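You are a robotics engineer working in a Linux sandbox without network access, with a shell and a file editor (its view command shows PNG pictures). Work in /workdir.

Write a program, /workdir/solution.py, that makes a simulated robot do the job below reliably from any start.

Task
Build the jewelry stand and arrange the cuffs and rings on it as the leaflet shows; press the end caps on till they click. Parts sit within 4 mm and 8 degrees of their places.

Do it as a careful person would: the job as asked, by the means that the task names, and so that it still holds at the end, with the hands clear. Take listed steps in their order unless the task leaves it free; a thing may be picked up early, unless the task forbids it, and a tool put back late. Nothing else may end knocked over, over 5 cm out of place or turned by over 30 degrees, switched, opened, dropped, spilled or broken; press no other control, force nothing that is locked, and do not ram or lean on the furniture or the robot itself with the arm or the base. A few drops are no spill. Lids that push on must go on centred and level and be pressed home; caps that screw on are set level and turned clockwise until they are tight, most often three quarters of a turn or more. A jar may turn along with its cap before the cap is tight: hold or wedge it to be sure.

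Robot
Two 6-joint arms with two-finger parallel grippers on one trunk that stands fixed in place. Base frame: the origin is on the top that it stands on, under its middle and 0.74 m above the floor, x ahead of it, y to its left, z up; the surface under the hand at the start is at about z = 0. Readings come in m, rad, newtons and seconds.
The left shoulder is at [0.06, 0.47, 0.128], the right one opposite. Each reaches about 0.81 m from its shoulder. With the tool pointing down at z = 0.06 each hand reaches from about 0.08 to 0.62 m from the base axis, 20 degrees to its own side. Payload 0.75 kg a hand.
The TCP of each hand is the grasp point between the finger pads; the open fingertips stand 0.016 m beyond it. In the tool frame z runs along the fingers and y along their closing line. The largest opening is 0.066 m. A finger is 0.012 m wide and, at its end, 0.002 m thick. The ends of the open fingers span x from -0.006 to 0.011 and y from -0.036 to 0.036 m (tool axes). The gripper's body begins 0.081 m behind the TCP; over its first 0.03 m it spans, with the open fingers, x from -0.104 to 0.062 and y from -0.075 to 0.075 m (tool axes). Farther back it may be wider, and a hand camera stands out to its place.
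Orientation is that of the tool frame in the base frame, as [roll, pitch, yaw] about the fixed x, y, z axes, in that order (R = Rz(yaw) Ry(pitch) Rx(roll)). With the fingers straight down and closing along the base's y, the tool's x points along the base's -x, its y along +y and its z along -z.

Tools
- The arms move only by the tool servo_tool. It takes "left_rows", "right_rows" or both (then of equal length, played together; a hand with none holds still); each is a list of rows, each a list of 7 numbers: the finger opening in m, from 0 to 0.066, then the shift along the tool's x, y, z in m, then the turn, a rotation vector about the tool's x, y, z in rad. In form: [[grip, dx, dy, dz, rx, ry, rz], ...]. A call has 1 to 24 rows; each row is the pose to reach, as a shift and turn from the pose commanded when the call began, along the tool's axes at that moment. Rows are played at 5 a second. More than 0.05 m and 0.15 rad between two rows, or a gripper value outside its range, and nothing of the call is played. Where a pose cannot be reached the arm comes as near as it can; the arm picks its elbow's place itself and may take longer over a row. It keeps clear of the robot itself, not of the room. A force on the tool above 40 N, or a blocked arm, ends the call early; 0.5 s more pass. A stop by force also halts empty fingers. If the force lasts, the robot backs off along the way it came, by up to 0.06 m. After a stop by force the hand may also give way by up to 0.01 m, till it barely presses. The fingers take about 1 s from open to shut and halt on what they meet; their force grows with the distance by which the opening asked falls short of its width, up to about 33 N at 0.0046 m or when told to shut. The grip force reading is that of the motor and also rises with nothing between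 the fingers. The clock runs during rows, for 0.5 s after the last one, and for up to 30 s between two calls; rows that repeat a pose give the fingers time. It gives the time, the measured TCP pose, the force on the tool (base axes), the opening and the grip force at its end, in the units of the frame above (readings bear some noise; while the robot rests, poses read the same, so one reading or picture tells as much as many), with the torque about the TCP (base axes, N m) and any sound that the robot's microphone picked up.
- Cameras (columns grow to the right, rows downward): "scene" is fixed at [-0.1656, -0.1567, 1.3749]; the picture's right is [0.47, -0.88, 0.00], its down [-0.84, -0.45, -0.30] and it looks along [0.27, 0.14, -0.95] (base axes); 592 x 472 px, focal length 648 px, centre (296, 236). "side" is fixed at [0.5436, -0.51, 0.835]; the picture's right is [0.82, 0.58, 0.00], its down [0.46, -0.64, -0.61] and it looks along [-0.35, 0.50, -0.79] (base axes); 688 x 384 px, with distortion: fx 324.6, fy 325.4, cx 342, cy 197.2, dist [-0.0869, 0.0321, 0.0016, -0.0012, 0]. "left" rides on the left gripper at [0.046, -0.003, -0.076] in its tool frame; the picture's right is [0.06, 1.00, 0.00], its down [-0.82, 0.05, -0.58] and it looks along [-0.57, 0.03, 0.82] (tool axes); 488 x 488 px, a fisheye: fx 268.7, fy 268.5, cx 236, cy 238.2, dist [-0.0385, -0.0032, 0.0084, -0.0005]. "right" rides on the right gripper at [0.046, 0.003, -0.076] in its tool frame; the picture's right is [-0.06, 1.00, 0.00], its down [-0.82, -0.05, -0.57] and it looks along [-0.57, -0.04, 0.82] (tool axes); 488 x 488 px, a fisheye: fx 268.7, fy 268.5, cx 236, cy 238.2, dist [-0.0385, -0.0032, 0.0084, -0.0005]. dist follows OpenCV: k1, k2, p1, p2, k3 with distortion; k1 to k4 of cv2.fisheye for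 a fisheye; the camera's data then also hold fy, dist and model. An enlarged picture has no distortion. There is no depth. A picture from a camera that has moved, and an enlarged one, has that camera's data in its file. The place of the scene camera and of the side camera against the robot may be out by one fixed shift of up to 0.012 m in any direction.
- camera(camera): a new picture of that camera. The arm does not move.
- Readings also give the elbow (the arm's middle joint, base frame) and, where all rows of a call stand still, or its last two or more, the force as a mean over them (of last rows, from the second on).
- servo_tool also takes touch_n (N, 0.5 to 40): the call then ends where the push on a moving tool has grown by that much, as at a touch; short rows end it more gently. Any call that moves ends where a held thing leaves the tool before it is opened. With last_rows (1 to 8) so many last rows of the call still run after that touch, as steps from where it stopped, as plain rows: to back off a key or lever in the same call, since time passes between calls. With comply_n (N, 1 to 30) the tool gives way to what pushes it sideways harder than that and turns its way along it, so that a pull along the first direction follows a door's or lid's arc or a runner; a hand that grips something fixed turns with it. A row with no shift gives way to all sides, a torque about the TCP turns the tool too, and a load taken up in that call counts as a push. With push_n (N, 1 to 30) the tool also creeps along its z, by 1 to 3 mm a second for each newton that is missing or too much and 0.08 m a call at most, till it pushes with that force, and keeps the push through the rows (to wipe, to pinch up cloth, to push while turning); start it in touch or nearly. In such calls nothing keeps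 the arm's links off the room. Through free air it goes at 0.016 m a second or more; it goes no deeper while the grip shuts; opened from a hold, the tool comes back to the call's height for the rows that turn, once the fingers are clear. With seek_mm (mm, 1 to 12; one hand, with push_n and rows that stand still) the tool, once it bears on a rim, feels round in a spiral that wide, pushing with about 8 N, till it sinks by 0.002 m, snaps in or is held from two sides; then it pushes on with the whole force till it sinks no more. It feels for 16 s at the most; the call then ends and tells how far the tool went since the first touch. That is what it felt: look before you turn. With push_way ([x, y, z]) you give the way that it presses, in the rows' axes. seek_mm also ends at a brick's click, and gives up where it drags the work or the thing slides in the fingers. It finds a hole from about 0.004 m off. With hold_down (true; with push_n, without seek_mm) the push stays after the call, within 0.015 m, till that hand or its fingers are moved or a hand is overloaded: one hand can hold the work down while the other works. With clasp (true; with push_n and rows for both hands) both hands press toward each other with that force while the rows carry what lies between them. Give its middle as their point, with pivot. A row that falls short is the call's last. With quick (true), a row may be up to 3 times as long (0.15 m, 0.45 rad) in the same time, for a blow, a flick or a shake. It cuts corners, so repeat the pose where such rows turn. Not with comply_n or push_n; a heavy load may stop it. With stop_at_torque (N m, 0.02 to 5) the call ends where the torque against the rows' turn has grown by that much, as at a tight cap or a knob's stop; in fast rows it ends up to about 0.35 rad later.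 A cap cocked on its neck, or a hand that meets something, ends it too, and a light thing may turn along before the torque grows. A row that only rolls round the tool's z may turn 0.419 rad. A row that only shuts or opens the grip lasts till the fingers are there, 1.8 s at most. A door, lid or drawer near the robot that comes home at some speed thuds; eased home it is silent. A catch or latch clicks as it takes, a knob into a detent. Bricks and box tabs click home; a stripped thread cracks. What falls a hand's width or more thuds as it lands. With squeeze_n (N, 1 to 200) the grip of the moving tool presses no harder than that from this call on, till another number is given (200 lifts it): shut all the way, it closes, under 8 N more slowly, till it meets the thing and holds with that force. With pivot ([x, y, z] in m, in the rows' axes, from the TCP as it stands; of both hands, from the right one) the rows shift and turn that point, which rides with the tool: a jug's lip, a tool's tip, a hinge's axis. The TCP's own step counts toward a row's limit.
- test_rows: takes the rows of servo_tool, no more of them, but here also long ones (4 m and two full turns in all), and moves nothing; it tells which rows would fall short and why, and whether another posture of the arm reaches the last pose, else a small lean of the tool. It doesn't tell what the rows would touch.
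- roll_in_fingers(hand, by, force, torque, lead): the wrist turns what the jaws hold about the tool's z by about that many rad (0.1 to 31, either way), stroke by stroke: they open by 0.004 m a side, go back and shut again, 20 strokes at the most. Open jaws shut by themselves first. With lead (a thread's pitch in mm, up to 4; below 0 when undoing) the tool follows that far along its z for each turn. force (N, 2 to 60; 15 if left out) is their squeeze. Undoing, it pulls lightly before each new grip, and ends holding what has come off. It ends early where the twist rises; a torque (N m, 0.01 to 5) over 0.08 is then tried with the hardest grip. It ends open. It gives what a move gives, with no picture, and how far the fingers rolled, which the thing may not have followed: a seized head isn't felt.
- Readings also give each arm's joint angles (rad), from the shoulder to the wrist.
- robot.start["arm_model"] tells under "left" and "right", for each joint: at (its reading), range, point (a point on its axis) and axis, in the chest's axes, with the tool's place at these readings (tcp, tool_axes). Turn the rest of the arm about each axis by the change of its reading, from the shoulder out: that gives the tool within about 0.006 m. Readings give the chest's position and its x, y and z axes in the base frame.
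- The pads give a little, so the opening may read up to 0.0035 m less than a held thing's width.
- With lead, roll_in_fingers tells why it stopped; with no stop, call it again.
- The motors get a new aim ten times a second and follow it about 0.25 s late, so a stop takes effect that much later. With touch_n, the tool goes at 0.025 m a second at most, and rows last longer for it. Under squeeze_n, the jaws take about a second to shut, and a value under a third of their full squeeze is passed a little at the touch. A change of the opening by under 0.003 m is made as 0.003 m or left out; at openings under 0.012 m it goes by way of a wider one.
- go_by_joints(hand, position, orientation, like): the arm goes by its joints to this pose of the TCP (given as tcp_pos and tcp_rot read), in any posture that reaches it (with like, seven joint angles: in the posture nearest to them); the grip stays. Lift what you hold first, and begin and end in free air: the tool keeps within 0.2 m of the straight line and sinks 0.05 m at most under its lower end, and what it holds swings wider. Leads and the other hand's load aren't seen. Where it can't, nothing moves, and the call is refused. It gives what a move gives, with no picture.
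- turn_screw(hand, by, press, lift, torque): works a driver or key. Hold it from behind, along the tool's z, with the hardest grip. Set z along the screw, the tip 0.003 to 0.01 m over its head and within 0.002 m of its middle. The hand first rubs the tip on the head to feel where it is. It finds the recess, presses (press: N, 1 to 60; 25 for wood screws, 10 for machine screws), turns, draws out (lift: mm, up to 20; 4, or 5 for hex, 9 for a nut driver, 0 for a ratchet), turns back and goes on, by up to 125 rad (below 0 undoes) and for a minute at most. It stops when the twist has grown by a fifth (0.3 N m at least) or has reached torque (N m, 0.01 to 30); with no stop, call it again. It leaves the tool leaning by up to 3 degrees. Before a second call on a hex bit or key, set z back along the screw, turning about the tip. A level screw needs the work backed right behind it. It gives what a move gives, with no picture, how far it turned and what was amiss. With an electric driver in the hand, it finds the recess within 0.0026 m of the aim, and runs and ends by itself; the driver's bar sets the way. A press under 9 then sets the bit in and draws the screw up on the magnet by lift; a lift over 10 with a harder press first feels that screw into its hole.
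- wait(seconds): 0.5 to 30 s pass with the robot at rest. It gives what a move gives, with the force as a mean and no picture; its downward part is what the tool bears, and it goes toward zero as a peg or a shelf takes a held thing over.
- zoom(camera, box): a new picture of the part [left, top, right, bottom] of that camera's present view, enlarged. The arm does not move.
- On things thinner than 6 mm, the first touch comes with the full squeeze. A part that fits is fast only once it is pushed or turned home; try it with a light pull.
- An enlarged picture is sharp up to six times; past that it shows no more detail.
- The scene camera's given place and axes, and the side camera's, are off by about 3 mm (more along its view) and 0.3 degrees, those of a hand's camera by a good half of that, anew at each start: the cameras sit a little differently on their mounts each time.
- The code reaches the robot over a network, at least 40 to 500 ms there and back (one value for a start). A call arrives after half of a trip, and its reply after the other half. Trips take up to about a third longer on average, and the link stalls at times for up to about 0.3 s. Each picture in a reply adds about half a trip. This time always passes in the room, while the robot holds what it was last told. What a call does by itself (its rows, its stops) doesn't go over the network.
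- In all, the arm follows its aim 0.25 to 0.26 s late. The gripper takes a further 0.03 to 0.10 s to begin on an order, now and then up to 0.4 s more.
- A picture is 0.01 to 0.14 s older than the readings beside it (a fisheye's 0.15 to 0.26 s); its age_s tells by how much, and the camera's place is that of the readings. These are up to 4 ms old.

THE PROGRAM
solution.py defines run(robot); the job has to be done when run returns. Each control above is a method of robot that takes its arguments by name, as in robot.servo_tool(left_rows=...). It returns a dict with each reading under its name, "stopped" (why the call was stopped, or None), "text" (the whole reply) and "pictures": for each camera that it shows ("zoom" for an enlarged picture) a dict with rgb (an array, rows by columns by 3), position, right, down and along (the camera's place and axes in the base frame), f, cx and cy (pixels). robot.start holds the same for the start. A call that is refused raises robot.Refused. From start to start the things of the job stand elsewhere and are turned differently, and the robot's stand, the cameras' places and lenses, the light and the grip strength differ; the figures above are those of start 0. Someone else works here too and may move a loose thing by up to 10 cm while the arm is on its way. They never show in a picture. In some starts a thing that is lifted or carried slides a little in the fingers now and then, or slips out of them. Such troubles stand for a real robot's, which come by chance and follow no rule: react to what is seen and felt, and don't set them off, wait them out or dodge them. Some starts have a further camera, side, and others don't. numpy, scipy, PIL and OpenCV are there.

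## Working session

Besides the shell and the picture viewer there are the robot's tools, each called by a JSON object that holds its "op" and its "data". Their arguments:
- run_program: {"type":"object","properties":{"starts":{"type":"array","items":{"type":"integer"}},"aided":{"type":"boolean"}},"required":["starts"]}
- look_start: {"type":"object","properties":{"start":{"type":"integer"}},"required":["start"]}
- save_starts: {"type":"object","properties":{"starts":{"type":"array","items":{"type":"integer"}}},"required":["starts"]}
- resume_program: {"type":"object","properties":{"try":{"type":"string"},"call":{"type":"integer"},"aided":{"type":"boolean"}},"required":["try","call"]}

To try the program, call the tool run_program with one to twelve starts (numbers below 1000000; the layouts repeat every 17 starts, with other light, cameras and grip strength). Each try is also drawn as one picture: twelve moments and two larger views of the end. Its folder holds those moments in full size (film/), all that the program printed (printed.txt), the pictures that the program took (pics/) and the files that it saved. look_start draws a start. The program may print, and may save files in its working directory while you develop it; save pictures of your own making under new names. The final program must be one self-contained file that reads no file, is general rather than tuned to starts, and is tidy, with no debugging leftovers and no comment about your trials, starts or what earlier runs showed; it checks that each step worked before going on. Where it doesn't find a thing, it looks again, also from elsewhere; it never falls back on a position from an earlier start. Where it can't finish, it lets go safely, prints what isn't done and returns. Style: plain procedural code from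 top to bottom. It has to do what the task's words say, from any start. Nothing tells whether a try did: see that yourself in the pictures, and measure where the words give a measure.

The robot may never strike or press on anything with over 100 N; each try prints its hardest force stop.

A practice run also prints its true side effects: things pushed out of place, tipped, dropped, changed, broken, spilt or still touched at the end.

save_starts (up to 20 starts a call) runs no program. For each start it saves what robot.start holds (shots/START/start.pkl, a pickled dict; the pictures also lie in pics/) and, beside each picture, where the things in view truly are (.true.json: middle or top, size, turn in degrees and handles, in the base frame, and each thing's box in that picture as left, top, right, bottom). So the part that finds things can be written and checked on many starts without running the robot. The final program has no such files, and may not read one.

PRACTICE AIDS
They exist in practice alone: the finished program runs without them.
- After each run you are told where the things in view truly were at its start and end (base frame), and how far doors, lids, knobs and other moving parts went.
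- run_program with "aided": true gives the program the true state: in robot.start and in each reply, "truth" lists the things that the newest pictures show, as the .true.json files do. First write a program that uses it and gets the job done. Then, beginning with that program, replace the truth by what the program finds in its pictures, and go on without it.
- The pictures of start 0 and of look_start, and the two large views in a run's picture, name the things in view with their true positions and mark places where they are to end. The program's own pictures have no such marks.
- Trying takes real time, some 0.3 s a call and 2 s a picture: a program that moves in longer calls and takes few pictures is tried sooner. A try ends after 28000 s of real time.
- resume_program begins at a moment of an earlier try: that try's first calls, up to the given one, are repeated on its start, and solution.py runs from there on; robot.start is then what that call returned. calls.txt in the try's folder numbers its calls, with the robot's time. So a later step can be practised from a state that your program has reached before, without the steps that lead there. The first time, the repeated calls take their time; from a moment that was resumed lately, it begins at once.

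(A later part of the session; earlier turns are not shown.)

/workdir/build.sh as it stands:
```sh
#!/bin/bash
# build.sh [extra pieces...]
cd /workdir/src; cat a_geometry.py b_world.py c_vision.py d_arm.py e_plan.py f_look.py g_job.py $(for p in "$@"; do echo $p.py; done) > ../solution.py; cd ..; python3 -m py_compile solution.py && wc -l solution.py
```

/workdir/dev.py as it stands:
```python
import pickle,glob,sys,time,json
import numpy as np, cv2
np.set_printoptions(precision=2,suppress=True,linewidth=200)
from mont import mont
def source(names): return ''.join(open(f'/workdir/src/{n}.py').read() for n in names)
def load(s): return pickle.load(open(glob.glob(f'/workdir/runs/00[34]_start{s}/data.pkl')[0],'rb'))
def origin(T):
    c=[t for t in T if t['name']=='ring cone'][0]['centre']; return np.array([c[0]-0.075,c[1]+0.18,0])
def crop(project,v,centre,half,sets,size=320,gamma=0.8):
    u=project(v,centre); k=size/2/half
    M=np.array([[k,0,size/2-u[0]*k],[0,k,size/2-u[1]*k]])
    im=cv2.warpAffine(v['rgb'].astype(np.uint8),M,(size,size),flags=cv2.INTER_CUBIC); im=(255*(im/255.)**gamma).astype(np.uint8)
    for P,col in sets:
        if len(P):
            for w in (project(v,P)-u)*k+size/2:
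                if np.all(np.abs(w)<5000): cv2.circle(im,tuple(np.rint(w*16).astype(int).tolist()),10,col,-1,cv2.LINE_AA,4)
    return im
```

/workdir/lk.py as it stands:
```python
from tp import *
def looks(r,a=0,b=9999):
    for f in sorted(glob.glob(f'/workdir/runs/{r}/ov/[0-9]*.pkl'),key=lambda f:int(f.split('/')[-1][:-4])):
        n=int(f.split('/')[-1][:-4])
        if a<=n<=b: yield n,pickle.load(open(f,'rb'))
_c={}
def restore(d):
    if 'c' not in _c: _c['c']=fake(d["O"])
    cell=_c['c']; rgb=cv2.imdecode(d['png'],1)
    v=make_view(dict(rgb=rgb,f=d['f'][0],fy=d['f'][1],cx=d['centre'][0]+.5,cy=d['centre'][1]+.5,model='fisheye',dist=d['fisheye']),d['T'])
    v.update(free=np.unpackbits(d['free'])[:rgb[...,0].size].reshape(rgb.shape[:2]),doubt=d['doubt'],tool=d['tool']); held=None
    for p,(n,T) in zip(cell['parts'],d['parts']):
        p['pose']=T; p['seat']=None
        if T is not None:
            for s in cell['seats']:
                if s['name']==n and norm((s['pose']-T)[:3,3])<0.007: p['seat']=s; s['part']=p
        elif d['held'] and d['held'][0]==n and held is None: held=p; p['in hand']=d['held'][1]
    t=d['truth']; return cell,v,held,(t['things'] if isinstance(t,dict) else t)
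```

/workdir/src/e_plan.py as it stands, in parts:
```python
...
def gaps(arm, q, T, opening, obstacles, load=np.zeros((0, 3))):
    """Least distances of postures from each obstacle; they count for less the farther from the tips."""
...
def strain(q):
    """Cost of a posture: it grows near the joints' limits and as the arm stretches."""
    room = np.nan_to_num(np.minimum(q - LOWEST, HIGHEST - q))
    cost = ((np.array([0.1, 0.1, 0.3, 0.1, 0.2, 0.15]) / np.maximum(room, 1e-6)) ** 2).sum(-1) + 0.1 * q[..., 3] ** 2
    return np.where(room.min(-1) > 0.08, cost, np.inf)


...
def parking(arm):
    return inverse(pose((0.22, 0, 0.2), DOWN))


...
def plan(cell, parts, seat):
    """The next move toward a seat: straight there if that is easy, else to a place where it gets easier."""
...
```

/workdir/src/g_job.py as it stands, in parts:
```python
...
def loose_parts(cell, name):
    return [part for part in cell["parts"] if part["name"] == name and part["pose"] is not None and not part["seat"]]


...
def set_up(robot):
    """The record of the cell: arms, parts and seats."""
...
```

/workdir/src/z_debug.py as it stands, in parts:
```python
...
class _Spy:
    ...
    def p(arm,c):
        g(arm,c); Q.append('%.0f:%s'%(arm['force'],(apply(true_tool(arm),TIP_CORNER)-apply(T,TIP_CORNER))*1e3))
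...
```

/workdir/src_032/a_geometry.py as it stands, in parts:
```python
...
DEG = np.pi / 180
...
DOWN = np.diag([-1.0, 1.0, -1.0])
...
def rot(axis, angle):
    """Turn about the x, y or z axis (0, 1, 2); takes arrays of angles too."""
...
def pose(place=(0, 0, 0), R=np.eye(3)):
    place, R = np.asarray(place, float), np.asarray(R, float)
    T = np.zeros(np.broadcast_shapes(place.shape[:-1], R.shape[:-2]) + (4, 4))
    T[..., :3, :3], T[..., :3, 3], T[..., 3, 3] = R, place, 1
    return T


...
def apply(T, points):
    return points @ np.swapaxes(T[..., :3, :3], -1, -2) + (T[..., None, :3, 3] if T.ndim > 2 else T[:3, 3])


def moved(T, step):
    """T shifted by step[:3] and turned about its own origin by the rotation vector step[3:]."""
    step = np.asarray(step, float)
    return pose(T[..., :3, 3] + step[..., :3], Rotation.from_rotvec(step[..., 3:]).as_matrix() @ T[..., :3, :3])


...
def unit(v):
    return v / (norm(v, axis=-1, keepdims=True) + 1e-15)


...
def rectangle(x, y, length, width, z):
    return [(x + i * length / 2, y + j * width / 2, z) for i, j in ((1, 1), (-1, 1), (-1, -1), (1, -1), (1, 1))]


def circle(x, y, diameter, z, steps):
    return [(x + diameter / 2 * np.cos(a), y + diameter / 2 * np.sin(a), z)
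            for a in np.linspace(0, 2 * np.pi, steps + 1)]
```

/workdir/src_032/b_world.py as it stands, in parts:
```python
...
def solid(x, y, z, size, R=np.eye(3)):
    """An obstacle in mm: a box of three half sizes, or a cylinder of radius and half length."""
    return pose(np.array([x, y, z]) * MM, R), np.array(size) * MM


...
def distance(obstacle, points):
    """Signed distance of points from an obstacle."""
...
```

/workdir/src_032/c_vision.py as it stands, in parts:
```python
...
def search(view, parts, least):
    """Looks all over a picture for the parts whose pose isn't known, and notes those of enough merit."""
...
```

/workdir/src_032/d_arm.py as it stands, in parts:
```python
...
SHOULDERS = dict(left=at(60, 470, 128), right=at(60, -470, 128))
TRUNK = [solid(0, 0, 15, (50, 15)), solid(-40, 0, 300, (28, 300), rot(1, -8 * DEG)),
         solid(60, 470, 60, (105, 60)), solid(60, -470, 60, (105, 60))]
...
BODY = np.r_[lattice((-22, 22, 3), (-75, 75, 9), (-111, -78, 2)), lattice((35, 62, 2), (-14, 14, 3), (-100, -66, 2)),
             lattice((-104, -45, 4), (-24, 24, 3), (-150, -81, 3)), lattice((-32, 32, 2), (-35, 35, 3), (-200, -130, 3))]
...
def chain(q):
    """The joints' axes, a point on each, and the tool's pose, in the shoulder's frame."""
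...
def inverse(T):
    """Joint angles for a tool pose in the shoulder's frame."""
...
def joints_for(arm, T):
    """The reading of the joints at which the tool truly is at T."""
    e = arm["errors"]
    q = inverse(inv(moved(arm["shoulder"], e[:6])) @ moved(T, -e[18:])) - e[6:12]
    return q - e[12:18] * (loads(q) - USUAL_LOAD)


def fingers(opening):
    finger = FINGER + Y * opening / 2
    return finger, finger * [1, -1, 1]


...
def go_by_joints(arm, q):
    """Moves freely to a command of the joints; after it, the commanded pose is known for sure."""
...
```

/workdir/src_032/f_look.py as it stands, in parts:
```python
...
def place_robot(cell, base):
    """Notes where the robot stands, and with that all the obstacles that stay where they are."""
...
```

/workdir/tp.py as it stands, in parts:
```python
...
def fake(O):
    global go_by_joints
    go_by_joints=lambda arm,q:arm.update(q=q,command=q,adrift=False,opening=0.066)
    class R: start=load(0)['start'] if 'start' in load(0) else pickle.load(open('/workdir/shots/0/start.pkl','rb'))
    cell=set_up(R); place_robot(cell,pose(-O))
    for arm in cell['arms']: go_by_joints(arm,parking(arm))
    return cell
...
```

```bash
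cd /workdir && grep -a "out of reach" runs/0[23]*/log.txt | cut -c6-230 | awk '{k=$1} c[substr(k,1,13)]++<30' | sed 's/hand out of reach, approached as far as the arm can//; s/log.txt://' | cut -c1-200 | head -70; cat tp.py
```

```text
020_start1023/248    REPLY 172 None ["left : row 1 (row 1: the arm would meet the robot's body; short by 0.004 m and 0.0 rad)"]
020_start1023/249    REPLY 173 None ["left : row 2 (row 2: the arm would meet the robot's body; short by 0.005 m and 0.017 rad)"]
031_start1074/179    REPLY 107 None ["left : row 1 (row 1: the arm would meet the robot's body; short by 0.004 m and 0.0 rad)"]
031_start1074/203    REPLY 123 None ["left : row 3 (row 3: the arm would meet the robot's body; short by 0.008 m and 0.0 rad)"]
031_start1074/204    REPLY 124 None ["left : row 6 (row 6: the arm would meet the robot's body; short by 0.004 m and 0.0 rad)"]
031_start1074/209    REPLY 126 None ["left : row 8 (row 8: the arm would meet the robot's body; short by 0.003 m and 0.0 rad)"]
031_start1074/249    REPLY 157 None ["left : row 1 (row 1: the arm would meet the robot's body; short by 0.005 m and 0.0 rad)"]
031_start1074/272    REPLY 173 None ["left : row 3 (row 3: the arm would meet the robot's body; short by 0.008 m and 0.0 rad)"]
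031_start1074/274    REPLY 174 None ["left : row 6 (row 6: the arm would meet the robot's body; short by 0.004 m and 0.017 rad)"]
031_start1074/278    REPLY 176 None ["left : row 8 (row 8: the arm would meet the robot's body; short by 0.004 m and 0.017 rad)"]
031_start1074/287    REPLY 180 None ["left : row 6 (row 6: the arm would meet the robot's body; short by 0.004 m and 0.0 rad)"]
034_start1091/179    REPLY 106 None ["left : row 1 (row 1: the arm would meet the robot's body; short by 0.005 m and 0.0 rad)"]
034_start1091/216    REPLY 134 None ["left : row 2 (row 2: the arm would meet the robot's body; short by 0.005 m and 0.0 rad)"]
034_start1091/237    REPLY 150 None ["left : row 2 (row 2: the arm would meet the robot's body; short by 0.008 m and 0.0 rad)"]
034_start1091/239    REPLY 151 None ["left : row 5 (row 5: the arm would meet the robot's body; short by 0.003 m and 0.0 rad)"]
034_start1091/241    REPLY 152 None ["left : row 5 (row 5: the arm would meet the robot's body; short by 0.003 m and 0.0 rad)"]
034_start1091/244    REPLY 154 None ["left : row 1 (row 1: the arm would meet the robot's body; short by 0.004 m and 0.017 rad)"]
034_start1091/278    REPLY 179 None ["left : row 2 (row 2: the arm would meet the robot's body; short by 0.009 m and 0.0 rad)"]
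034_start1091/279    REPLY 180 None ["left : row 3 (row 3: the arm would meet the robot's body; short by 0.004 m and 0.0 rad)"]
034_start1091/315    REPLY 207 None ["left : row 3 (row 3: the arm would meet the robot's body; short by 0.007 m and 0.0 rad)"]
034_start1091/336    REPLY 223 None ["left : row 1 (row 1: the arm would meet the robot's body; short by 0.005 m and 0.017 rad)"]
034_start1091/337    REPLY 224 None ["left : row 4 (row 4: the arm would meet the robot's body; short by 0.004 m and 0.0 rad)"]
034_start1091/377    REPLY 252 None ["left : row 5 (row 5: the arm would meet the robot's body; short by 0.005 m and 0.0 rad)"]
034_start1091/378    REPLY 253 None ["left : row 1 (row 1: the arm would meet the robot's body; short by 0.006 m and 0.017 rad)"]
034_start1091/379    REPLY 254 None ["left : row 1 (row 1: the arm would meet the robot's body; short by 0.006 m and 0.017 rad)"]
034_start1091/380    REPLY 255 None ["left : row 1 (row 1: the arm would meet the robot's body; short by 0.006 m and 0.017 rad)"]
034_start1091/380    REPLY 256 None ["left : row 1 (row 1: the arm would meet the robot's body; short by 0.006 m and 0.017 rad)"]
034_start1091/381    REPLY 257 None ["left : row 1 (row 1: the arm would meet the robot's body; short by 0.006 m and 0.017 rad)"]
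034_start1091/382    REPLY 258 None ["left : row 1 (row 1: the arm would meet the robot's body; short by 0.007 m and 0.017 rad)"]
034_start1091/384    REPLY 261 None ["left : row 1 (row 1: the arm would meet the robot's body; short by 0.007 m and 0.017 rad)"]
034_start1091/385    REPLY 262 None ["left : row 1 (row 1: the arm would meet the robot's body; short by 0.005 m and 0.017 rad)"]
034_start1091/386    REPLY 263 None ["left : row 1 (row 1: the arm would meet the robot's body; short by 0.006 m and 0.017 rad)"]
034_start1091/387    REPLY 264 None ["left : row 1 (row 1: the arm would meet the robot's body; short by 0.007 m and 0.017 rad)"]
034_start1091/388    REPLY 265 None ["left : row 1 (row 1: the arm would meet the robot's body; short by 0.007 m and 0.017 rad)"]
034_start1091/388    REPLY 266 None ["left : row 1 (row 1: the arm would meet the robot's body; short by 0.005 m and 0.017 rad)"]
034_start1091/389    REPLY 267 None ["left : row 1 (row 1: the arm would meet the robot's body; short by 0.006 m and 0.017 rad)"]
034_start1091/390    REPLY 268 None ["left : row 1 (row 1: the arm would meet the robot's body; short by 0.013 m and 0.017 rad)"]
034_start1091/391    REPLY 269 None ["left : row 3 (row 3: the arm would meet the robot's body; short by 0.005 m and 0.0 rad)"]
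034_start1091/393    REPLY 270 None ["left : row 4 (row 4: the arm would meet the robot's body; short by 0.005 m and 0.0 rad)"]
034_start1091/394    REPLY 271 None ["left : row 4 (row 4: the arm would meet the robot's body; short by 0.003 m and 0.0 rad)"]
034_start1091/396    REPLY 272 None ["left : row 5 (row 5: the arm would meet the robot's body; short by 0.003 m and 0.0 rad)"]
from dev import *
import re
exec(source(['a_geometry','b_world','c_vision','d_arm','e_plan','f_look','g_job']))
def fake(O):
    global go_by_joints
    go_by_joints=lambda arm,q:arm.update(q=q,command=q,adrift=False,opening=0.066)
    class R: start=load(0)['start'] if 'start' in load(0) else pickle.load(open('/workdir/shots/0/start.pkl','rb'))
    cell=set_up(R); place_robot(cell,pose(-O))
    for arm in cell['arms']: go_by_joints(arm,parking(arm))
    return cell
def err(p,truth,O):
    T=p['pose']; c=apply(T,np.array([0,0,0.004*(p['kind']=='cuff')]))
    cand=[t for t in truth if p['kind'] in t['name'].replace('earring','').replace('ring cone','cone') and (p['kind'] not in('cuff','ring') or p['colour'] in t['name'])]
    t=min(cand,key=lambda t:norm(np.array(t['centre'])-O-c)); return (c-np.array(t['centre'])+O)*1e3,t
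def getview(a):
    if a.isdigit():
        s=int(a); d=load(s); O=origin(d['truth']); cell=fake(O)
        v=stitch(d['scene'],[t for t in d['tiles'] if t],pickle.load(open('ba.pkl','rb'))[1][s])
    else:
        s=int(a.split('start')[1])%17; d=load(s); O=origin(d['truth']); cell=fake(O)
        w=pickle.load(open(sorted(glob.glob(f'runs/{a}/view*.pkl'))[0],'rb'))
        v=make_view(dict(rgb=w['rgb'],f=w['f'][0],cx=w['centre'][0]+.5,cy=w['centre'][1]+.5),w['T'])
    keep_to_work_area(cell,v); return s,d,O,cell,v
if __name__=='__main__':
  ims=[]
  for a in sys.argv[1:]:
    s,d,O,cell,v=getview(a); t0=time.time(); parts=cell['parts']
    search(v,parts,0.22); line=[]
    for p in parts:
        if p['pose'] is None: line.append(p['name']+' NONE'); continue
        T=p['pose']; e,t=err(p,d['truth'],O); tilt=np.degrees(np.arccos(np.clip(T[2,2],-1,1)))
        if norm(e)>2.5 or (p['kind']!='bar' and min(abs(tilt-t['tilt']),abs(180-tilt-t['tilt'])+99*(p['kind']!='ring'))>5) or p['merit']<0.3:
            line.append('\n    %s m%.2f e%s tilt %.0f/%d'%(p['name'],p['merit'],e.round(1),tilt,t['tilt']))
            ims.append(crop(project,v,T[:3,3],max(30,p['shape']['radius']*1.3/pixel_size(v,T[:3,3])),[(outline(p['shape'],T,v['T'][:3,3])[0],(0,255,0))],240))
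    print(a,'%.0fs'%(time.time()-t0),'min %.2f'%min(p.get('merit',0) for p in parts),*line,flush=True)
    if a.isdigit(): pickle.dump((O,[p['pose'] for p in parts]),open(f'v/found{s}.pkl','wb'))
  if ims: mont(ims[:24],'v/m%s.png'%sys.argv[1],6)
```

```bash
cd /workdir && export OMP_NUM_THREADS=1 OPENBLAS_NUM_THREADS=1; cat > /tmp/c.py <<'E'
import sys; sys.path.insert(0,'/workdir')
from lk import *
np.set_printoptions(precision=0,suppress=True,linewidth=200)
for r,a,b in (('034_start1091',105,557),('031_start1074',105,190)):
  for n,d in looks(r,a,b):
    T=pose(d['O'])@d['tool']; S=SHOULDERS['left']; q=inverse(inv(S)@T)
    P=apply(T,BODY); rad=np.hypot(*(P-S[:3,3])[:,:2].T); k=distance(TRUNK[2],P).argmin()
    if distance(TRUNK[2],P).min()<0.08: print(n,T[:3,3]*1e3,q*57.3,'body',BODY[k]*1e3,'r',rad[k]*1e3//1,'z',P[k,2]*1e3//1,'wrist',np.r_[norm(chain(q)[1][3][:2]),chain(q)[1][3][2]+.128]*1e3)
E
python3 /tmp/c.py; ls runs/034_start1091/ | head; ls runs/034_start1091/film | head -3
```

```text
105 [ 73. 283.  60.] [-131.   -5.  149.   44.   72. -150.] body [  0.  75. -78.] r 106.0 z 108.0 wrist [208. 189.]
133 [ 73. 287.  57.] [-125.  -12.  150.   39.   67.   42.] body [  0. -75. -78.] r 103.0 z 117.0 wrist [197. 210.]
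142 [ 74. 291.  45.] [-125.  -10.  151.   40.   65.   40.] body [  0. -75. -78.] r 99.0 z 106.0 wrist [194. 198.]
178 [ 80. 283.  63.] [-129.   -7.  150.   44.   72. -146.] body [  0.  75. -78.] r 104.0 z 113.0 wrist [203. 194.]
206 [ 72. 290.  56.] [-126.  -12.  151.   39.   67.   41.] body [  0. -75. -78.] r 100.0 z 116.0 wrist [194. 209.]
215 [ 76. 292.  41.] [-125.   -9.  152.   40.   64.   39.] body [  0. -75. -78.] r 97.0 z 102.0 wrist [192. 194.]
251 [ 77. 286.  64.] [-123.  -14.  150.   39.   67. -136.] body [ 22.  75. -78.] r 103.0 z 110.0 wrist [193. 219.]
260 [ 79. 286.  41.] [-123.   -9.  152.   41.   63. -140.] body [  0.  75. -78.] r 102.0 z 102.0 wrist [193. 195.]
296 [ 74. 291.  52.] [-126.  -11.  151.   39.   66.   41.] body [  0. -75. -78.] r 98.0 z 113.0 wrist [194. 204.]
305 [ 76. 292.  41.] [-125.   -9.  152.   40.   64.   39.] body [  0. -75. -78.] r 98.0 z 102.0 wrist [193. 194.]
341 [ 78. 285.  60.] [-123.  -13.  150.   39.   67. -136.] body [ 22.  75. -78.] r 104.0 z 107.0 wrist [194. 215.]
350 [ 78. 286.  41.] [-124.   -9.  152.   41.   63. -140.] body [  0.  75. -78.] r 102.0 z 102.0 wrist [194. 194.]
386 [ 73. 290.  56.] [-126.  -12.  151.   39.   67.   42.] body [-22. -75. -78.] r 101.0 z 102.0 wrist [195. 208.]
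395 [ 73. 290.  42.] [-126.   -8.  151.   40.   64.   38.] body [  0. -75. -78.] r 100.0 z 102.0 wrist [195. 194.]
431 [ 77. 286.  60.] [-124.  -13.  150.   39.   67. -136.] body [ 22.  75. -78.] r 104.0 z 106.0 wrist [195. 214.]
440 [ 81. 287.  42.] [-123.   -9.  152.   41.   63. -140.] body [  0.  75. -78.] r 102.0 z 102.0 wrist [193. 196.]
476 [ 74. 291.  54.] [-126.  -12.  151.   39.   67.   41.] body [  0. -75. -78.] r 99.0 z 115.0 wrist [194. 207.]
485 [ 77. 294.  41.] [-126.   -8.  152.   40.   65.   38.] body [  0. -75. -78.] r 97.0 z 102.0 wrist [195. 191.]
521 [102. 282.  61.] [-68. -17. 143. -10.  61. 129.] body [-22. -75. -78.] r 124.0 z 142.0 wrist [212. 257.]
528 [101. 282.  39.] [-69. -15. 146. -10.  54. 128.] body [-22. -75. -78.] r 122.0 z 119.0 wrist [208. 236.]
106 [ 72. 283.  60.] [-131.   -6.  150.   44.   72. -150.] body [  0.  75. -78.] r 105.0 z 108.0 wrist [206. 192.]
115 [ 76. 287.  54.] [-131.   -5.  150.   44.   71. -150.] body [  0.  75. -78.] r 102.0 z 103.0 wrist [203. 185.]
156 [ 75. 287.  58.] [-131.   -5.  150.   44.   72. -149.] body [  0.  75. -78.] r 101.0 z 107.0 wrist [204. 187.]
165 [ 78. 288.  54.] [-131.   -5.  151.   44.   71. -150.] body [  0.  75. -78.] r 100.0 z 104.0 wrist [203. 183.]
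calls.txt
film
film.png
log.txt
ov
pics
printed.txt
solution.py
view015.pkl
view746.pkl
00_0s.png
01_69s.png
02_127s.png
```

View /workdir/runs/034_start1091/film.png

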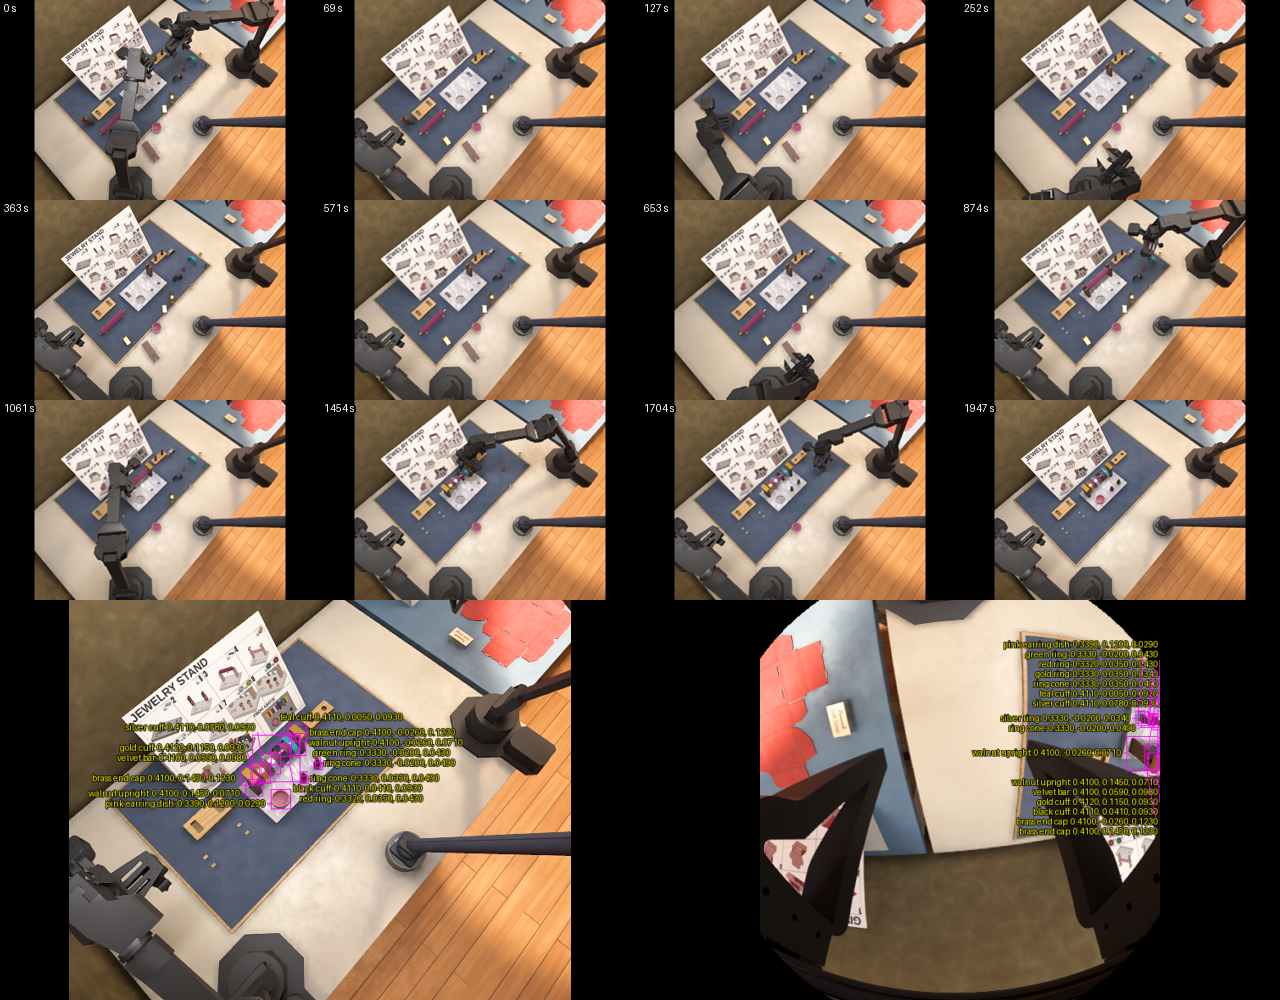

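```bash
cd /workdir && export OMP_NUM_THREADS=1 OPENBLAS_NUM_THREADS=1; grep -n "TRUNK" -A1 src/*.py src_030/*.py src_022/*.py| cut -c1-200; cat > /tmp/c.py <<'E'
import sys; sys.path.insert(0,'/workdir')
from lk import *
np.set_printoptions(precision=1,suppress=True,linewidth=200)
d=pickle.load(open('/workdir/runs/034_start1091/ov/state0101.pkl','rb'))
cell=fake(d['O']); place_robot(cell,d['base']); print(d['base'][:3,3]*1e3,d['O'])
for a,b in zip(cell['arms'],d['arms']): a.update(b)
for p,(T,s,r,*x) in zip(cell['parts'],d['parts']): p.update({'pose':T,'seat':None if s is None else cell['seats'][s]})
parts=loose_parts(cell,'walnut upright'); m=plan(cell,parts,cell['seats'][1]); arm=m['arm']; T=m['take']
print(m['cost'],(inv(cell['base'])@T)[:3,3]*1e3, joints_for(arm,T)*57.3)
print(gaps(arm,joints_for(arm,T),T,.045,cell['fixed'][-4:])*1e3)
P=apply(inv(cell['base'])@T,BODY); print(np.sort(distance(TRUNK[2],P))[:5]*1e3)
E
python3 /tmp/c.py
```

```text
src/d_arm.py:10:TRUNK = [solid(0, 0, 15, (50, 15)), solid(-40, 0, 300, (28, 300), rot(1, -8 * DEG)),
src/d_arm.py-11-         solid(60, 470, 60, (105, 60)), solid(60, -470, 60, (105, 60))]
--
src/f_look.py:27:    cell["fixed"] += [(base @ T, size) for T, size in TRUNK]
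src/f_look.py-28-
--
src_030/d_arm.py:10:TRUNK = [solid(0, 0, 15, (50, 15)), solid(-40, 0, 300, (28, 300), rot(1, -8 * DEG)),
src_030/d_arm.py-11-         solid(60, 470, 60, (105, 60)), solid(60, -470, 60, (105, 60))]
--
src_030/f_look.py:27:    cell["fixed"] += [(base @ T, size) for T, size in TRUNK]
src_030/f_look.py-28-
--
src_022/d_arm.py:10:TRUNK = [solid(0, 0, 15, (50, 15)), solid(-40, 0, 300, (28, 300), rot(1, -8 * DEG)),
src_022/d_arm.py-11-         solid(60, 470, 60, (105, 60)), solid(60, -470, 60, (105, 60))]
--
src_022/f_look.py:27:    cell["fixed"] += [(base @ T, size) for T, size in TRUNK]
src_022/f_look.py-28-
[-381.   -52.6    0. ] [0.4 0.1 0. ]
5.634744455840458 [ 81.2 277.9  18.8] [-130.9    5.7  150.4   48.4   65.2 -157.4]
[ inf 59.3  2.2  inf]
[5.3 5.4 6.2 7.  9.3]
```

```bash
cd /workdir && export OMP_NUM_THREADS=1 OPENBLAS_NUM_THREADS=1; cat > /tmp/c.py <<'E'
import sys; sys.path.insert(0,'/workdir')
from lk import *
np.set_printoptions(precision=1,suppress=True,linewidth=200)
for r in sorted(glob.glob('/workdir/runs/03[24]_*')):
    fs=sorted(glob.glob(r+'/ov/state*.pkl')); o=[]
    for f in (fs[0],fs[-1]):
        d=pickle.load(open(f,'rb'))
        for a in d['arms']:
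            S=moved(a['shoulder'],a['errors'][:6]); o.append((S[:3,3]+d['O']-SHOULDERS[a['hand']][:3,3])*1e3)
    print(r[-13:],(d['base'][:3,3]+d['O'])*1e3,*o)
E
python3 /tmp/c.py
```

```text
032_start1075 [1.6 5.7 0. ] [7.2 3.8 2.4] [-10.3   0.    0. ] [6.  3.9 2.9] [-9.6  0.4 -0.6]
032_start1076 [ 0.7 -2.   0. ] [-4.2 -5.  -1.9] [ 4.3  4.2 -0.6] [-4.6 -4.8 -2.2] [ 4.3  3.7 -0.8]
032_start1077 [ 4.4 -3.6  0. ] [-2.   1.6 -0.7] [13.1  2.9 -0.6] [-3.   0.9 -0. ] [14.4  3.5  1. ]
032_start1078 [3.8 1.9 0. ] [11.5 -0.4  1.2] [-1.3  2.2 -0.4] [11.4 -0.7  0.9] [-1.6  2.5  0.1]
032_start1079 [-3.5 -3.2  0. ] [-0.7  3.6 -0. ] [-2.6  1.1 -0.7] [-3.4  1.7 -0.5] [-3.9  1.6 -1.1]
032_start1080 [ 2.1 -2.3  0. ] [ 4.7 -2.6 -1.3] [-6.3  0.8 -0.4] [ 3.4 -2.8 -2. ] [-4.6  1.   1.8]
032_start1081 [7.2 3.3 0. ] [3.2 2.  0.8] [-3.3 -1.4 -1.6] [2.6 2.4 0.2] [-5.3 -0.7 -1.9]
032_start1082 [-3.  -2.5  0. ] [2.2 1.2 0.4] [ 4.8 -0.2 -0.6] [3.5 1.3 0.1] [ 5.  -0.  -0.2]
032_start1083 [-3.4 -3.3  0. ] [ 2.2  1.7 -0.4] [ 8.7 -0.9 -0.6] [ 2.4  1.6 -0.7] [ 7.3 -2.1 -0.1]
032_start1084 [3.9 5.  0. ] [-4.9 -1.7 -0.4] [-0.5  1.5 -1. ] [-4.2 -2.  -0.9] [-2.   1.8 -0. ]
032_start1085 [-2.3  3.3  0. ] [-7.   3.4  0.1] [-4.4  3.3 -1.1] [-8.8  2.1  1.9] [-2.9  1.5 -0.7]
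032_start1086 [ 0.2 -3.8  0. ] [ 2.1 -1.5  0.9] [ 8.4 -0.5 -0.7] [ 3.3 -0.9 -0.4] [ 7.5 -1.3 -2.3]
034_start1087 [3.7 0.7 0. ] [ 1.7 -2.7 -0.8] [ 8.7 -1.9 -1.6] [ 1.8 -2.6 -0.8] [ 7.4 -1.3 -2.3]
034_start1088 [ 2.8 -1.6  0. ] [-10.2   5.7  -0.6] [7.7 0.  0.6] [-15.5   4.8  -0.8] [8.2 1.5 0.7]
034_start1089 [0.5 4.  0. ] [-2.7  1.   1.3] [ 1.8 -3.2 -0.3] [-3.2  1.1  0.4] [ 1.6 -3.7  0.3]
034_start1090 [3.8 3.8 0. ] [-2.9  1.4 -0.5] [ 2.3  0.7 -0.8] [-4.   1.3 -0.3] [ 1.8  0.7 -0.3]
034_start1091 [-6.   7.4  0. ] [-2.5  1.3 -0.1] [-3.7  1.  -1.2] [-1.2  0.4  0.3] [-3.8 -0.8  0.4]
034_start1092 [-4.2 -3.8  0. ] [7.7 3.6 1.2] [-10.5   0.5  -0.6] [6.1 3.4 1.3] [-9.7  0.7 -1.6]
034_start1093 [-4.   3.7  0. ] [-4.5 -4.9 -1.3] [ 3.9  3.5 -0.7] [-4.9 -4.7 -1.5] [ 4.1  3.4 -0.2]
034_start1094 [ 7.7 -1.6  0. ] [-1.   0.8 -0.1] [13.8  3.3 -2. ] [-3.8  1.   0.2] [14.6  3.2 -1.5]
034_start1095 [ -3.2 -10.3   0. ] [ 9.6 -0.7  0.2] [-1.8  2.5 -0.4] [11.3 -0.8 -0. ] [-1.3  2.4  1.4]
034_start1096 [ 3.  -0.5  0. ] [-1.5  2.8 -0.2] [-2.7  0.5 -0.2] [-3.1  1.6 -1.3] [-4.   1.4 -0.2]
034_start1097 [ 6.3 -4.6  0. ] [ 4.3 -3.   0. ] [-5.4  1.4 -0.1] [ 3.5 -2.6 -1.2] [-4.5  1.3  0.4]
034_start1099 [-10.7   6.    0. ] [1.3 2.  1. ] [ 5.1  0.6 -0.7] [2.3 1.8 0.7] [ 4.9 -0.1 -0.5]
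```

```bash
cd /workdir && cat > src/x3.py <<'E'


def run(robot):
    import pickle, re
    cell = set_up(robot)
    for arm in cell["arms"]:
        go_by_joints(arm, parking(arm))
    out = []
    rng = np.random.default_rng(1)
    for arm in cell["arms"]:
        side = 1 if arm["hand"] == "left" else -1
        for waist in (-20, -80):
            q0 = inverse(pose(rot(2, side * waist * DEG) @ [0.27, 0, 0.05], rot(2, side * waist * DEG) @ DOWN))
            go_by_joints(arm, q0)
            T0 = chain(q0)[2]
            n = 0
            while n < 70:
                h = side * (waist + rng.uniform(-25, 25)) * DEG
                tilt = rng.uniform(0, 55) * DEG
                R = rot(2, h) @ rot(2, rng.uniform(-np.pi, np.pi)) @ rot(1, tilt) @ rot(2, rng.uniform(-np.pi, np.pi)) @ DOWN
                z = rng.uniform(-0.115, -0.05)
                Ts = pose([rot(2, h) @ [r, 0, z] for r in np.linspace(0.27, 0.11, 17)], R)
                q = inverse(Ts)
                ok = np.isfinite(strain(q))
                if not ok[:8].all() or abs(q[0, 5] - q0[5]) > 2.6:
                    continue
                last = np.argmin(ok) if not ok.all() else 17
                path = np.r_[chain(np.linspace(q0, q[0], 7)[1:-1])[2], Ts[:last]]
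                steps = inv(T0) @ path
                rows = np.c_[np.full(len(path), 0.045), steps[:, :3, 3], Rotation.from_matrix(steps[:, :3, :3]).as_rotvec()]
                try:
                    text = robot.test_rows(**{arm["hand"] + "_rows": rows.tolist()})["text"]
                except robot.Refused as e:
                    text = "REFUSED " + str(e)
                out.append((arm["hand"], path, text))
                n += 1
        go_by_joints(arm, parking(arm))
    pickle.dump(out, open("probe.pkl", "wb"))
    for o in out[:4]:
        print(o[2][:600])
E
./build.sh x3
```

```text
2011 solution.py
```

{"op": "run_program", "data": {"starts": [1091], "aided": true}}

```text
start 1091: the program ran to its end; ended at 46 s after 288 calls; force stops 0; side effects: none; picture: runs/035_start1091/film.png
truly, at the start (base frame, m): walnut upright middle [0.442, 0.389, 0.064], turned -38.0 degrees; walnut upright middle [0.112, 0.279, 0.008], turned 19.0 degrees; velvet bar middle [0.36, 0.305, 0.025], turned -90.0 degrees; gold cuff middle [0.221, -0.003, 0.033], turned -130.0 degrees; silver cuff middle [0.415, -0.216, 0.033], turned -2.0 degrees; black cuff middle [0.277, -0.117, 0.033], turned -26.0 degrees; teal cuff middle [0.29, -0.263, 0.033], turned -90.0 degrees; ring cone middle [0.45, -0.12, 0.047], turned -90.0 degrees; ring cone middle [0.45, -0.175, 0.047], turned -90.0 degrees; gold ring middle [0.287, -0.344, 0.005], turned 177.0 degrees; red ring middle [0.292, -0.191, 0.014], turned 134.0 degrees; silver ring middle [0.188, -0.138, 0.014], turned 138.0 degrees; green ring middle [0.211, -0.296, 0.014], turned -177.0 degrees; pink earring dish middle [0.174, 0.17, 0.019], turned 153.0 degrees; brass end cap middle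 [0.209, 0.067, 0.016], turned 47.0 degrees; brass end cap middle [0.235, 0.323, 0.016], turned 81.0 degrees
truly, at the end (base frame, m): walnut upright middle [0.442, 0.389, 0.064], turned -38.0 degrees; walnut upright middle [0.112, 0.279, 0.008], turned 19.0 degrees; velvet bar middle [0.36, 0.305, 0.025], turned -90.0 degrees; gold cuff middle [0.221, -0.003, 0.033], turned -130.0 degrees; silver cuff middle [0.415, -0.216, 0.033], turned -2.0 degrees; black cuff middle [0.277, -0.117, 0.033], turned -26.0 degrees; teal cuff middle [0.29, -0.263, 0.033], turned -90.0 degrees; ring cone middle [0.45, -0.12, 0.047], turned -90.0 degrees; ring cone middle [0.45, -0.175, 0.047], turned -90.0 degrees; gold ring middle [0.287, -0.344, 0.005], turned 177.0 degrees; red ring middle [0.292, -0.191, 0.014], turned 134.0 degrees; silver ring middle [0.188, -0.138, 0.014], turned 138.0 degrees; green ring middle [0.211, -0.296, 0.014], turned -177.0 degrees; pink earring dish middle [0.174, 0.17, 0.019], turned 153.0 degrees; brass end cap middle [0.209, 0.067, 0.016], turned 47.0 degrees; brass end cap middle [0.235, 0.323, 0.016], turned 81.0 degrees
left hand would fall short: row 13, 14, 15, 16, 17, 18, 19, 20, 21, 22 (row 13: the arm would meet the robot's body; short by 0.004 m and 0.0 rad; no clear posture reaches the last pose from here)
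left hand would fall short: row 22 (row 22: the arm would meet the robot's body; short by 0.01 m and 0.0 rad; no clear posture reaches the last pose from here; it does with the tool turned by [0.175, 0.192, 0.052] rad about the base axes)
left hand would fall short: row 19, 20, 21, 22 (row 19: the arm would meet the robot's body; short by 0.006 m and 0.0 rad; no clear posture reaches the last pose from here)
left hand would fall short: row 18, 19, 20, 21, 22 (row 18: the arm would meet the robot's body; short by 0.007 m and 0.0 rad; no clear posture reaches the last pose from here)
```

```bash
cd /workdir && export OMP_NUM_THREADS=1 OPENBLAS_NUM_THREADS=1; cat > /tmp/c.py <<'E'
import sys; sys.path.insert(0,'/workdir')
from lk import *
np.set_printoptions(precision=0,suppress=True,linewidth=200)
D=pickle.load(open('/workdir/runs/035_start1091/probe.pkl','rb')); S=[];F=[]
for hand,path,text in D:
    m=re.search(r'\(row (\d+): ([^;]*); short by ([\d.]+) m',text)
    if not m:
        if 'REFUSED' not in text: F.append(path[-1])
        continue
    k=int(m.group(1))-1
    if 'body' not in m.group(2): print(text[:200]); continue
    if k<6: print('early',text[:100]); continue
    T=path[k].copy(); T[:3,3]+=unit(path[k-1][:3,3]-T[:3,3])*float(m.group(3)); S.append((hand,T))
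print(len(S),len(F)); pickle.dump((S,F),open('/tmp/sf.pkl','wb'))
HANDP=np.r_[BODY,fingers(.045)[0],fingers(.045)[1]]
im=np.full((700,700,3),255,np.uint8)
rows=[]
for hand,T in S:
    P=apply(pose((0,0,.128))@T,HANDP); d=distance(solid(0,0,60,(105,60)),P); k=d.argmin()
    rows.append((d[k]*1e3,hand[0],HANDP[k]*1e3,norm(P[k,:2])*1e3,P[k,2]*1e3,np.degrees(np.arctan2(P[k,1],P[k,0]))))
    for p in P: cv2.circle(im,(int(norm(p[:2])*2500),int(700-p[2]*2500)),1,(0,0,255) if (HANDP[:,2]>-.06)[0] else (0,0,0),-1)
rows.sort(key=lambda r:r[0])
for r in rows[::6]+rows[-6:]: print('%.0f'%r[0],r[1],r[2],'r%.0f z%.0f a%.0f'%r[3:])
for k in range(0,700,50): cv2.line(im,(k,690),(k,700),(255,0,0)); cv2.line(im,(0,k),(10,k),(255,0,0))
cv2.rectangle(im,(0,700),(int(105*2.5),700-300),(0,160,0))
cv2.imwrite('/tmp/m.png',im)
E
python3 /tmp/c.py
```

```text
left hand would fall short: row 6, 7, 8, 9, 10, 11, 12, 13, 14, 15, 16, 17, 18, 19, 20, 21, 22 (row 6: joint 6 at its end (1 is at the shoulder); short by 0.009 m and 1.344 rad; no clear posture reach
left hand would fall short: row 6, 7, 8, 9, 10, 11, 12, 13, 14, 15, 16, 17, 18, 19, 20, 21, 22 (row 6: joint 6 at its end (1 is at the shoulder); short by 0.004 m and 0.541 rad; no clear posture reach
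left hand would fall short: row 5, 6, 7, 8, 9, 10, 11, 12, 13, 14, 15, 16 (row 5: joint 6 at its end (1 is at the shoulder); short by 0.007 m and 0.838 rad; no clear posture reaches the last pose from
left hand would fall short: row 6, 7, 8, 9, 10, 11, 12, 13, 14, 15, 16, 17, 18, 19, 20, 21, 22 (row 6: joint 6 at its end (1 is at the shoulder); short by 0.004 m and 0.576 rad; no clear posture reach
left hand would fall short: row 6, 7, 8, 9, 10, 11, 12, 13, 14, 15, 16, 17, 18, 19, 20, 21, 22 (row 6: joint 6 at its end (1 is at the shoulder); short by 0.006 m and 1.396 rad; no clear posture reach
early left hand would fall short: row 6, 7, 8, 9, 10, 11, 12, 13, 14, 15 (row 6: the arm would meet the ro
right hand would fall short: row 6, 7, 8, 9, 10, 11, 12, 13, 14, 15, 16, 17, 18, 19, 20, 21, 22 (row 6: joint 6 at its end (1 is at the shoulder); short by 0.003 m and 0.733 rad; no clear posture reac
right hand would fall short: row 6, 7, 8, 9, 10, 11, 12, 13, 14, 15, 16, 17, 18, 19, 20, 21, 22 (row 6: joint 6 at its end (1 is at the shoulder); short by 0.007 m and 1.169 rad; no clear posture reac
right hand would fall short: row 6, 7, 8, 9, 10, 11, 12, 13, 14, 15, 16, 17, 18, 19, 20, 21, 22 (row 6: joint 6 at its end (1 is at the shoulder); short by 0.005 m and 0.873 rad; no clear posture reac
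early right hand would fall short: row 6, 7, 8, 9, 10, 11, 12, 13, 14, 15, 16, 17, 18, 19, 20, 21, 22 (row
268 2
-28 r [-104.    0.  -81.] r73 z92 a88
-24 l [ 62. -14. -66.] r81 z94 a-13
-18 l [  62.  -14. -100.] r81 z102 a-83
-16 r [ 62.  14. -66.] r82 z104 a67
-13 r [ 22.  75. -78.] r91 z107 a76
-12 l [ 62.  14. -66.] r93 z90 a-114
-10 r [ 22. -75. -78.] r81 z110 a1
-8 l [-22. -75. -78.] r97 z106 a-96
-7 l [  0.  75. -78.] r98 z109 a-87
-7 r [-104.   24.  -81.] r98 z93 a102
-6 r [-104.  -24.  -81.] r99 z85 a40
-6 r [ 62.  14. -66.] r99 z99 a116
-5 l [  9. -27.  11.] r100 z7 a-35
-4 r [  22.   75. -111.] r101 z116 a68
-4 r [ 22.  75. -78.] r101 z91 a40
-3 l [  62.   14. -100.] r102 z98 a-84
-3 l [  0.  75. -78.] r97 z117 a-77
-2 l [ 62. -14. -66.] r103 z102 a-17
-2 r [ 20. -49. -40.] r103 z106 a81
-1 l [-20. -49. -40.] r104 z116 a0
-0 r [-104.    0.  -81.] r105 z118 a-39
-0 r [ 35.   0. -66.] r102 z120 a115
0 r [-104.  -24.  -81.] r105 z85 a31
1 r [  8. -25.  15.] r106 z55 a80
1 l [ 22. -75. -78.] r100 z121 a-78
2 r [-104.   24.  -81.] r107 z74 a143
3 r [ 8. 25. 15.] r108 z55 a77
4 r [-16. -44. -25.] r108 z123 a91
5 r [ 26. -50. -60.] r104 z125 a29
5 r [ 22. -75. -78.] r107 z125 a120
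6 r [-22.  75. -78.] r108 z125 a40
6 l [ 20.  49. -40.] r111 z91 a-6
7 r [ -22.   75. -111.] r112 z116 a27
7 r [ 20.  49. -40.] r112 z114 a47
8 r [ 20. -49. -40.] r113 z106 a103
9 r [-22.  75. -78.] r113 z123 a101
11 r [ 22. -75. -78.] r116 z42 a-27
11 l [  8. -25.  15.] r116 z56 a-92
12 r [-2. 25. 15.] r117 z66 a-1
13 l [-25. -50. -60.] r118 z115 a-51
14 l [-20. -49. -40.] r119 z123 a-54
15 l [-16. -44. -25.] r120 z103 a-95
18 r [ -2. -25.  15.] r123 z36 a13
19 r [  8. -25.  15.] r124 z31 a14
21 l [ -2. -25.  15.] r126 z38 a-30
21 l [  8. -25.  15.] r126 z60 a-16
21 r [ 16. -44. -25.] r126 z87 a37
21 l [ -2. -25.  15.] r126 z38 a-30
22 r [ 8. 25. 15.] r127 z21 a34
22 l [-2. 25. 15.] r127 z56 a-31
23 r [ 8. 25. 15.] r128 z33 a36
```

View /tmp/m.png

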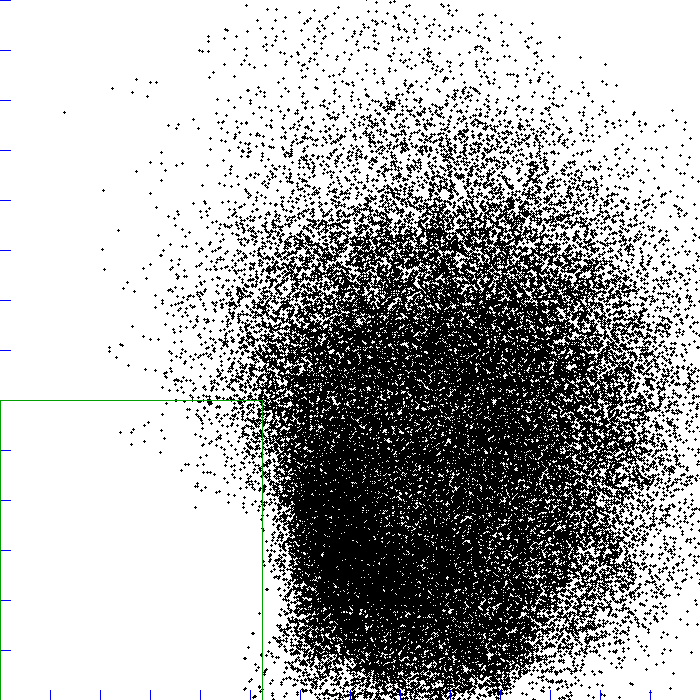

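```bash
cd /workdir && export OMP_NUM_THREADS=1 OPENBLAS_NUM_THREADS=1; cat > /tmp/c.py <<'E'
import sys; sys.path.insert(0,'/workdir')
from lk import *
np.set_printoptions(precision=0,suppress=True,linewidth=200)
S,F=pickle.load(open('/tmp/sf.pkl','rb')); Ts=pose((0,0,.128))@np.array([T for _,T in S])
for op in (.045,.066):
  HANDP=np.r_[BODY,fingers(op)[0],fingers(op)[1]]; P=apply(Ts,HANDP); res=[]
  for r in range(70,126,5):
    for top in range(60,141,10):
        d=distance(solid(0,0,0,(r,top)),P).min(1)*1e3; res.append((np.percentile(d,97)-np.percentile(d,20),r,top,np.percentile(d,[5,20,50,90,97,100])))
  for x in sorted(res,key=lambda x:x[0])[:4]: print(op,x[1:])
d=distance(solid(0,0,0,(105,120)),P); print(np.percentile(d.min(1),[5,20,50,90,97,100])*1e3)
for i in np.argsort(-d.min(1))[:25]:
    k=d[i].argmin(); print('%.0f'%(d[i,k]*1e3),S[i][0],HANDP[k]*1e3,'r%.0f z%.0f a%.0f'%(norm(P[i,k,:2])*1e3,P[i,k,2]*1e3,np.degrees(np.arctan2(P[i,k,1],P[i,k,0]))),inverse(S[i][1])*57.3)
E
python3 /tmp/c.py
```

```text
0.045 (120, 80, array([-9., -4.,  0.,  7.,  8., 11.]))
0.045 (125, 90, array([-16., -11.,  -6.,   1.,   2.,   5.]))
0.045 (125, 80, array([-13.,  -8.,  -3.,   3.,   5.,  11.]))
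0.045 (115, 80, array([-6., -1.,  4., 11., 13., 15.]))
0.066 (125, 90, array([-18., -14.,  -9.,  -6.,  -3.,   1.]))
0.066 (115, 80, array([-8., -4.,  1.,  5.,  7., 11.]))
0.066 (120, 80, array([-11.,  -8.,  -3.,   2.,   3.,  11.]))
0.066 (120, 90, array([-14., -10.,  -6.,  -1.,   1.,   3.]))
[-18.  -8.  -1.  10.  13.  16.]
16 right [ 8. 35. 15.] r121 z34 a40 [ 54.   8. 135. -16.  80. -17.]
16 left [-2. 35. 15.] r121 z64 a-32 [ -2.  11. 134. -17.  87. -82.]
14 right [ 8. 35. 15.] r119 z45 a32 [ 52.  -1. 139. -21.  84.  14.]
14 right [ 20.  59. -40.] r119 z82 a25 [  8.   1. 142.  19.  68. -92.]
14 right [ 22.  75. -78.] r119 z117 a25 [  1.  -5. 147.  20.  60. -75.]
14 left [ -2. -35.  15.] r119 z45 a-30 [-36.  10. 132.   4.  82.  85.]
14 left [  8. -35.  15.] r119 z42 a-35 [-28.  16. 130.  -2.  84.  69.]
14 left [ 22. -75. -78.] r119 z119 a-26 [ -9.  -6. 145. -12.  60.  69.]
13 left [-2. 35. 15.] r118 z66 a-47 [ -34.   13.  130.   -6.   90. -103.]
13 right [ 8. 35. 15.] r118 z26 a35 [ 41.   3. 138.  -5.  71. -63.]
13 left [ 20.  59. -40.] r118 z59 a-55 [-38.   2. 145. -33.  75.  10.]
13 right [ 22. -75. -78.] r118 z73 a50 [ 65.  -1. 149. -43.  61. 141.]
12 right [  8. -35.  15.] r117 z65 a20 [ 40.  -7. 139.  -5.  79.  39.]
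12 left [-2. 35. 15.] r117 z32 a-20 [ -24.   19.  130.    6.   84. -118.]
12 left [  8. -33.  15.] r117 z48 a-110 [-89.  -6. 141.  -3.  77.  16.]
12 left [  8. -35.  15.] r117 z83 a-20 [  4.   4. 134. -12.  89.  75.]
12 right [ 14. -49. -13.] r117 z83 a33 [ 58.   3. 139. -28.  87. 138.]
12 right [ 8. 33. 15.] r117 z28 a36 [ 13.  11. 137.   6.  78. -32.]
12 left [ 20. -59. -40.] r117 z104 a-29 [ -8.  -5. 142. -14.  71.  72.]
12 right [  6.  54. -25.] r117 z75 a29 [ 55.   8. 141. -29.  80. -35.]
11 left [  8. -35.  15.] r116 z64 a-16 [-14.  -9. 139.  -4.  77.  96.]
11 left [  62.   14. -100.] r116 z94 a-34 [-53.  -3. 153.  48.  59. -76.]
11 right [ 62.  14. -66.] r110 z130 a57 [ 40. -21. 148.  -4.  68.  28.]
11 left [  8. -35.  15.] r116 z70 a-103 [-80.   3. 135. -14.  85.  89.]
11 left [  8. -35.  15.] r116 z24 a-38 [-19.  14. 135. -17.  80. 127.]
```

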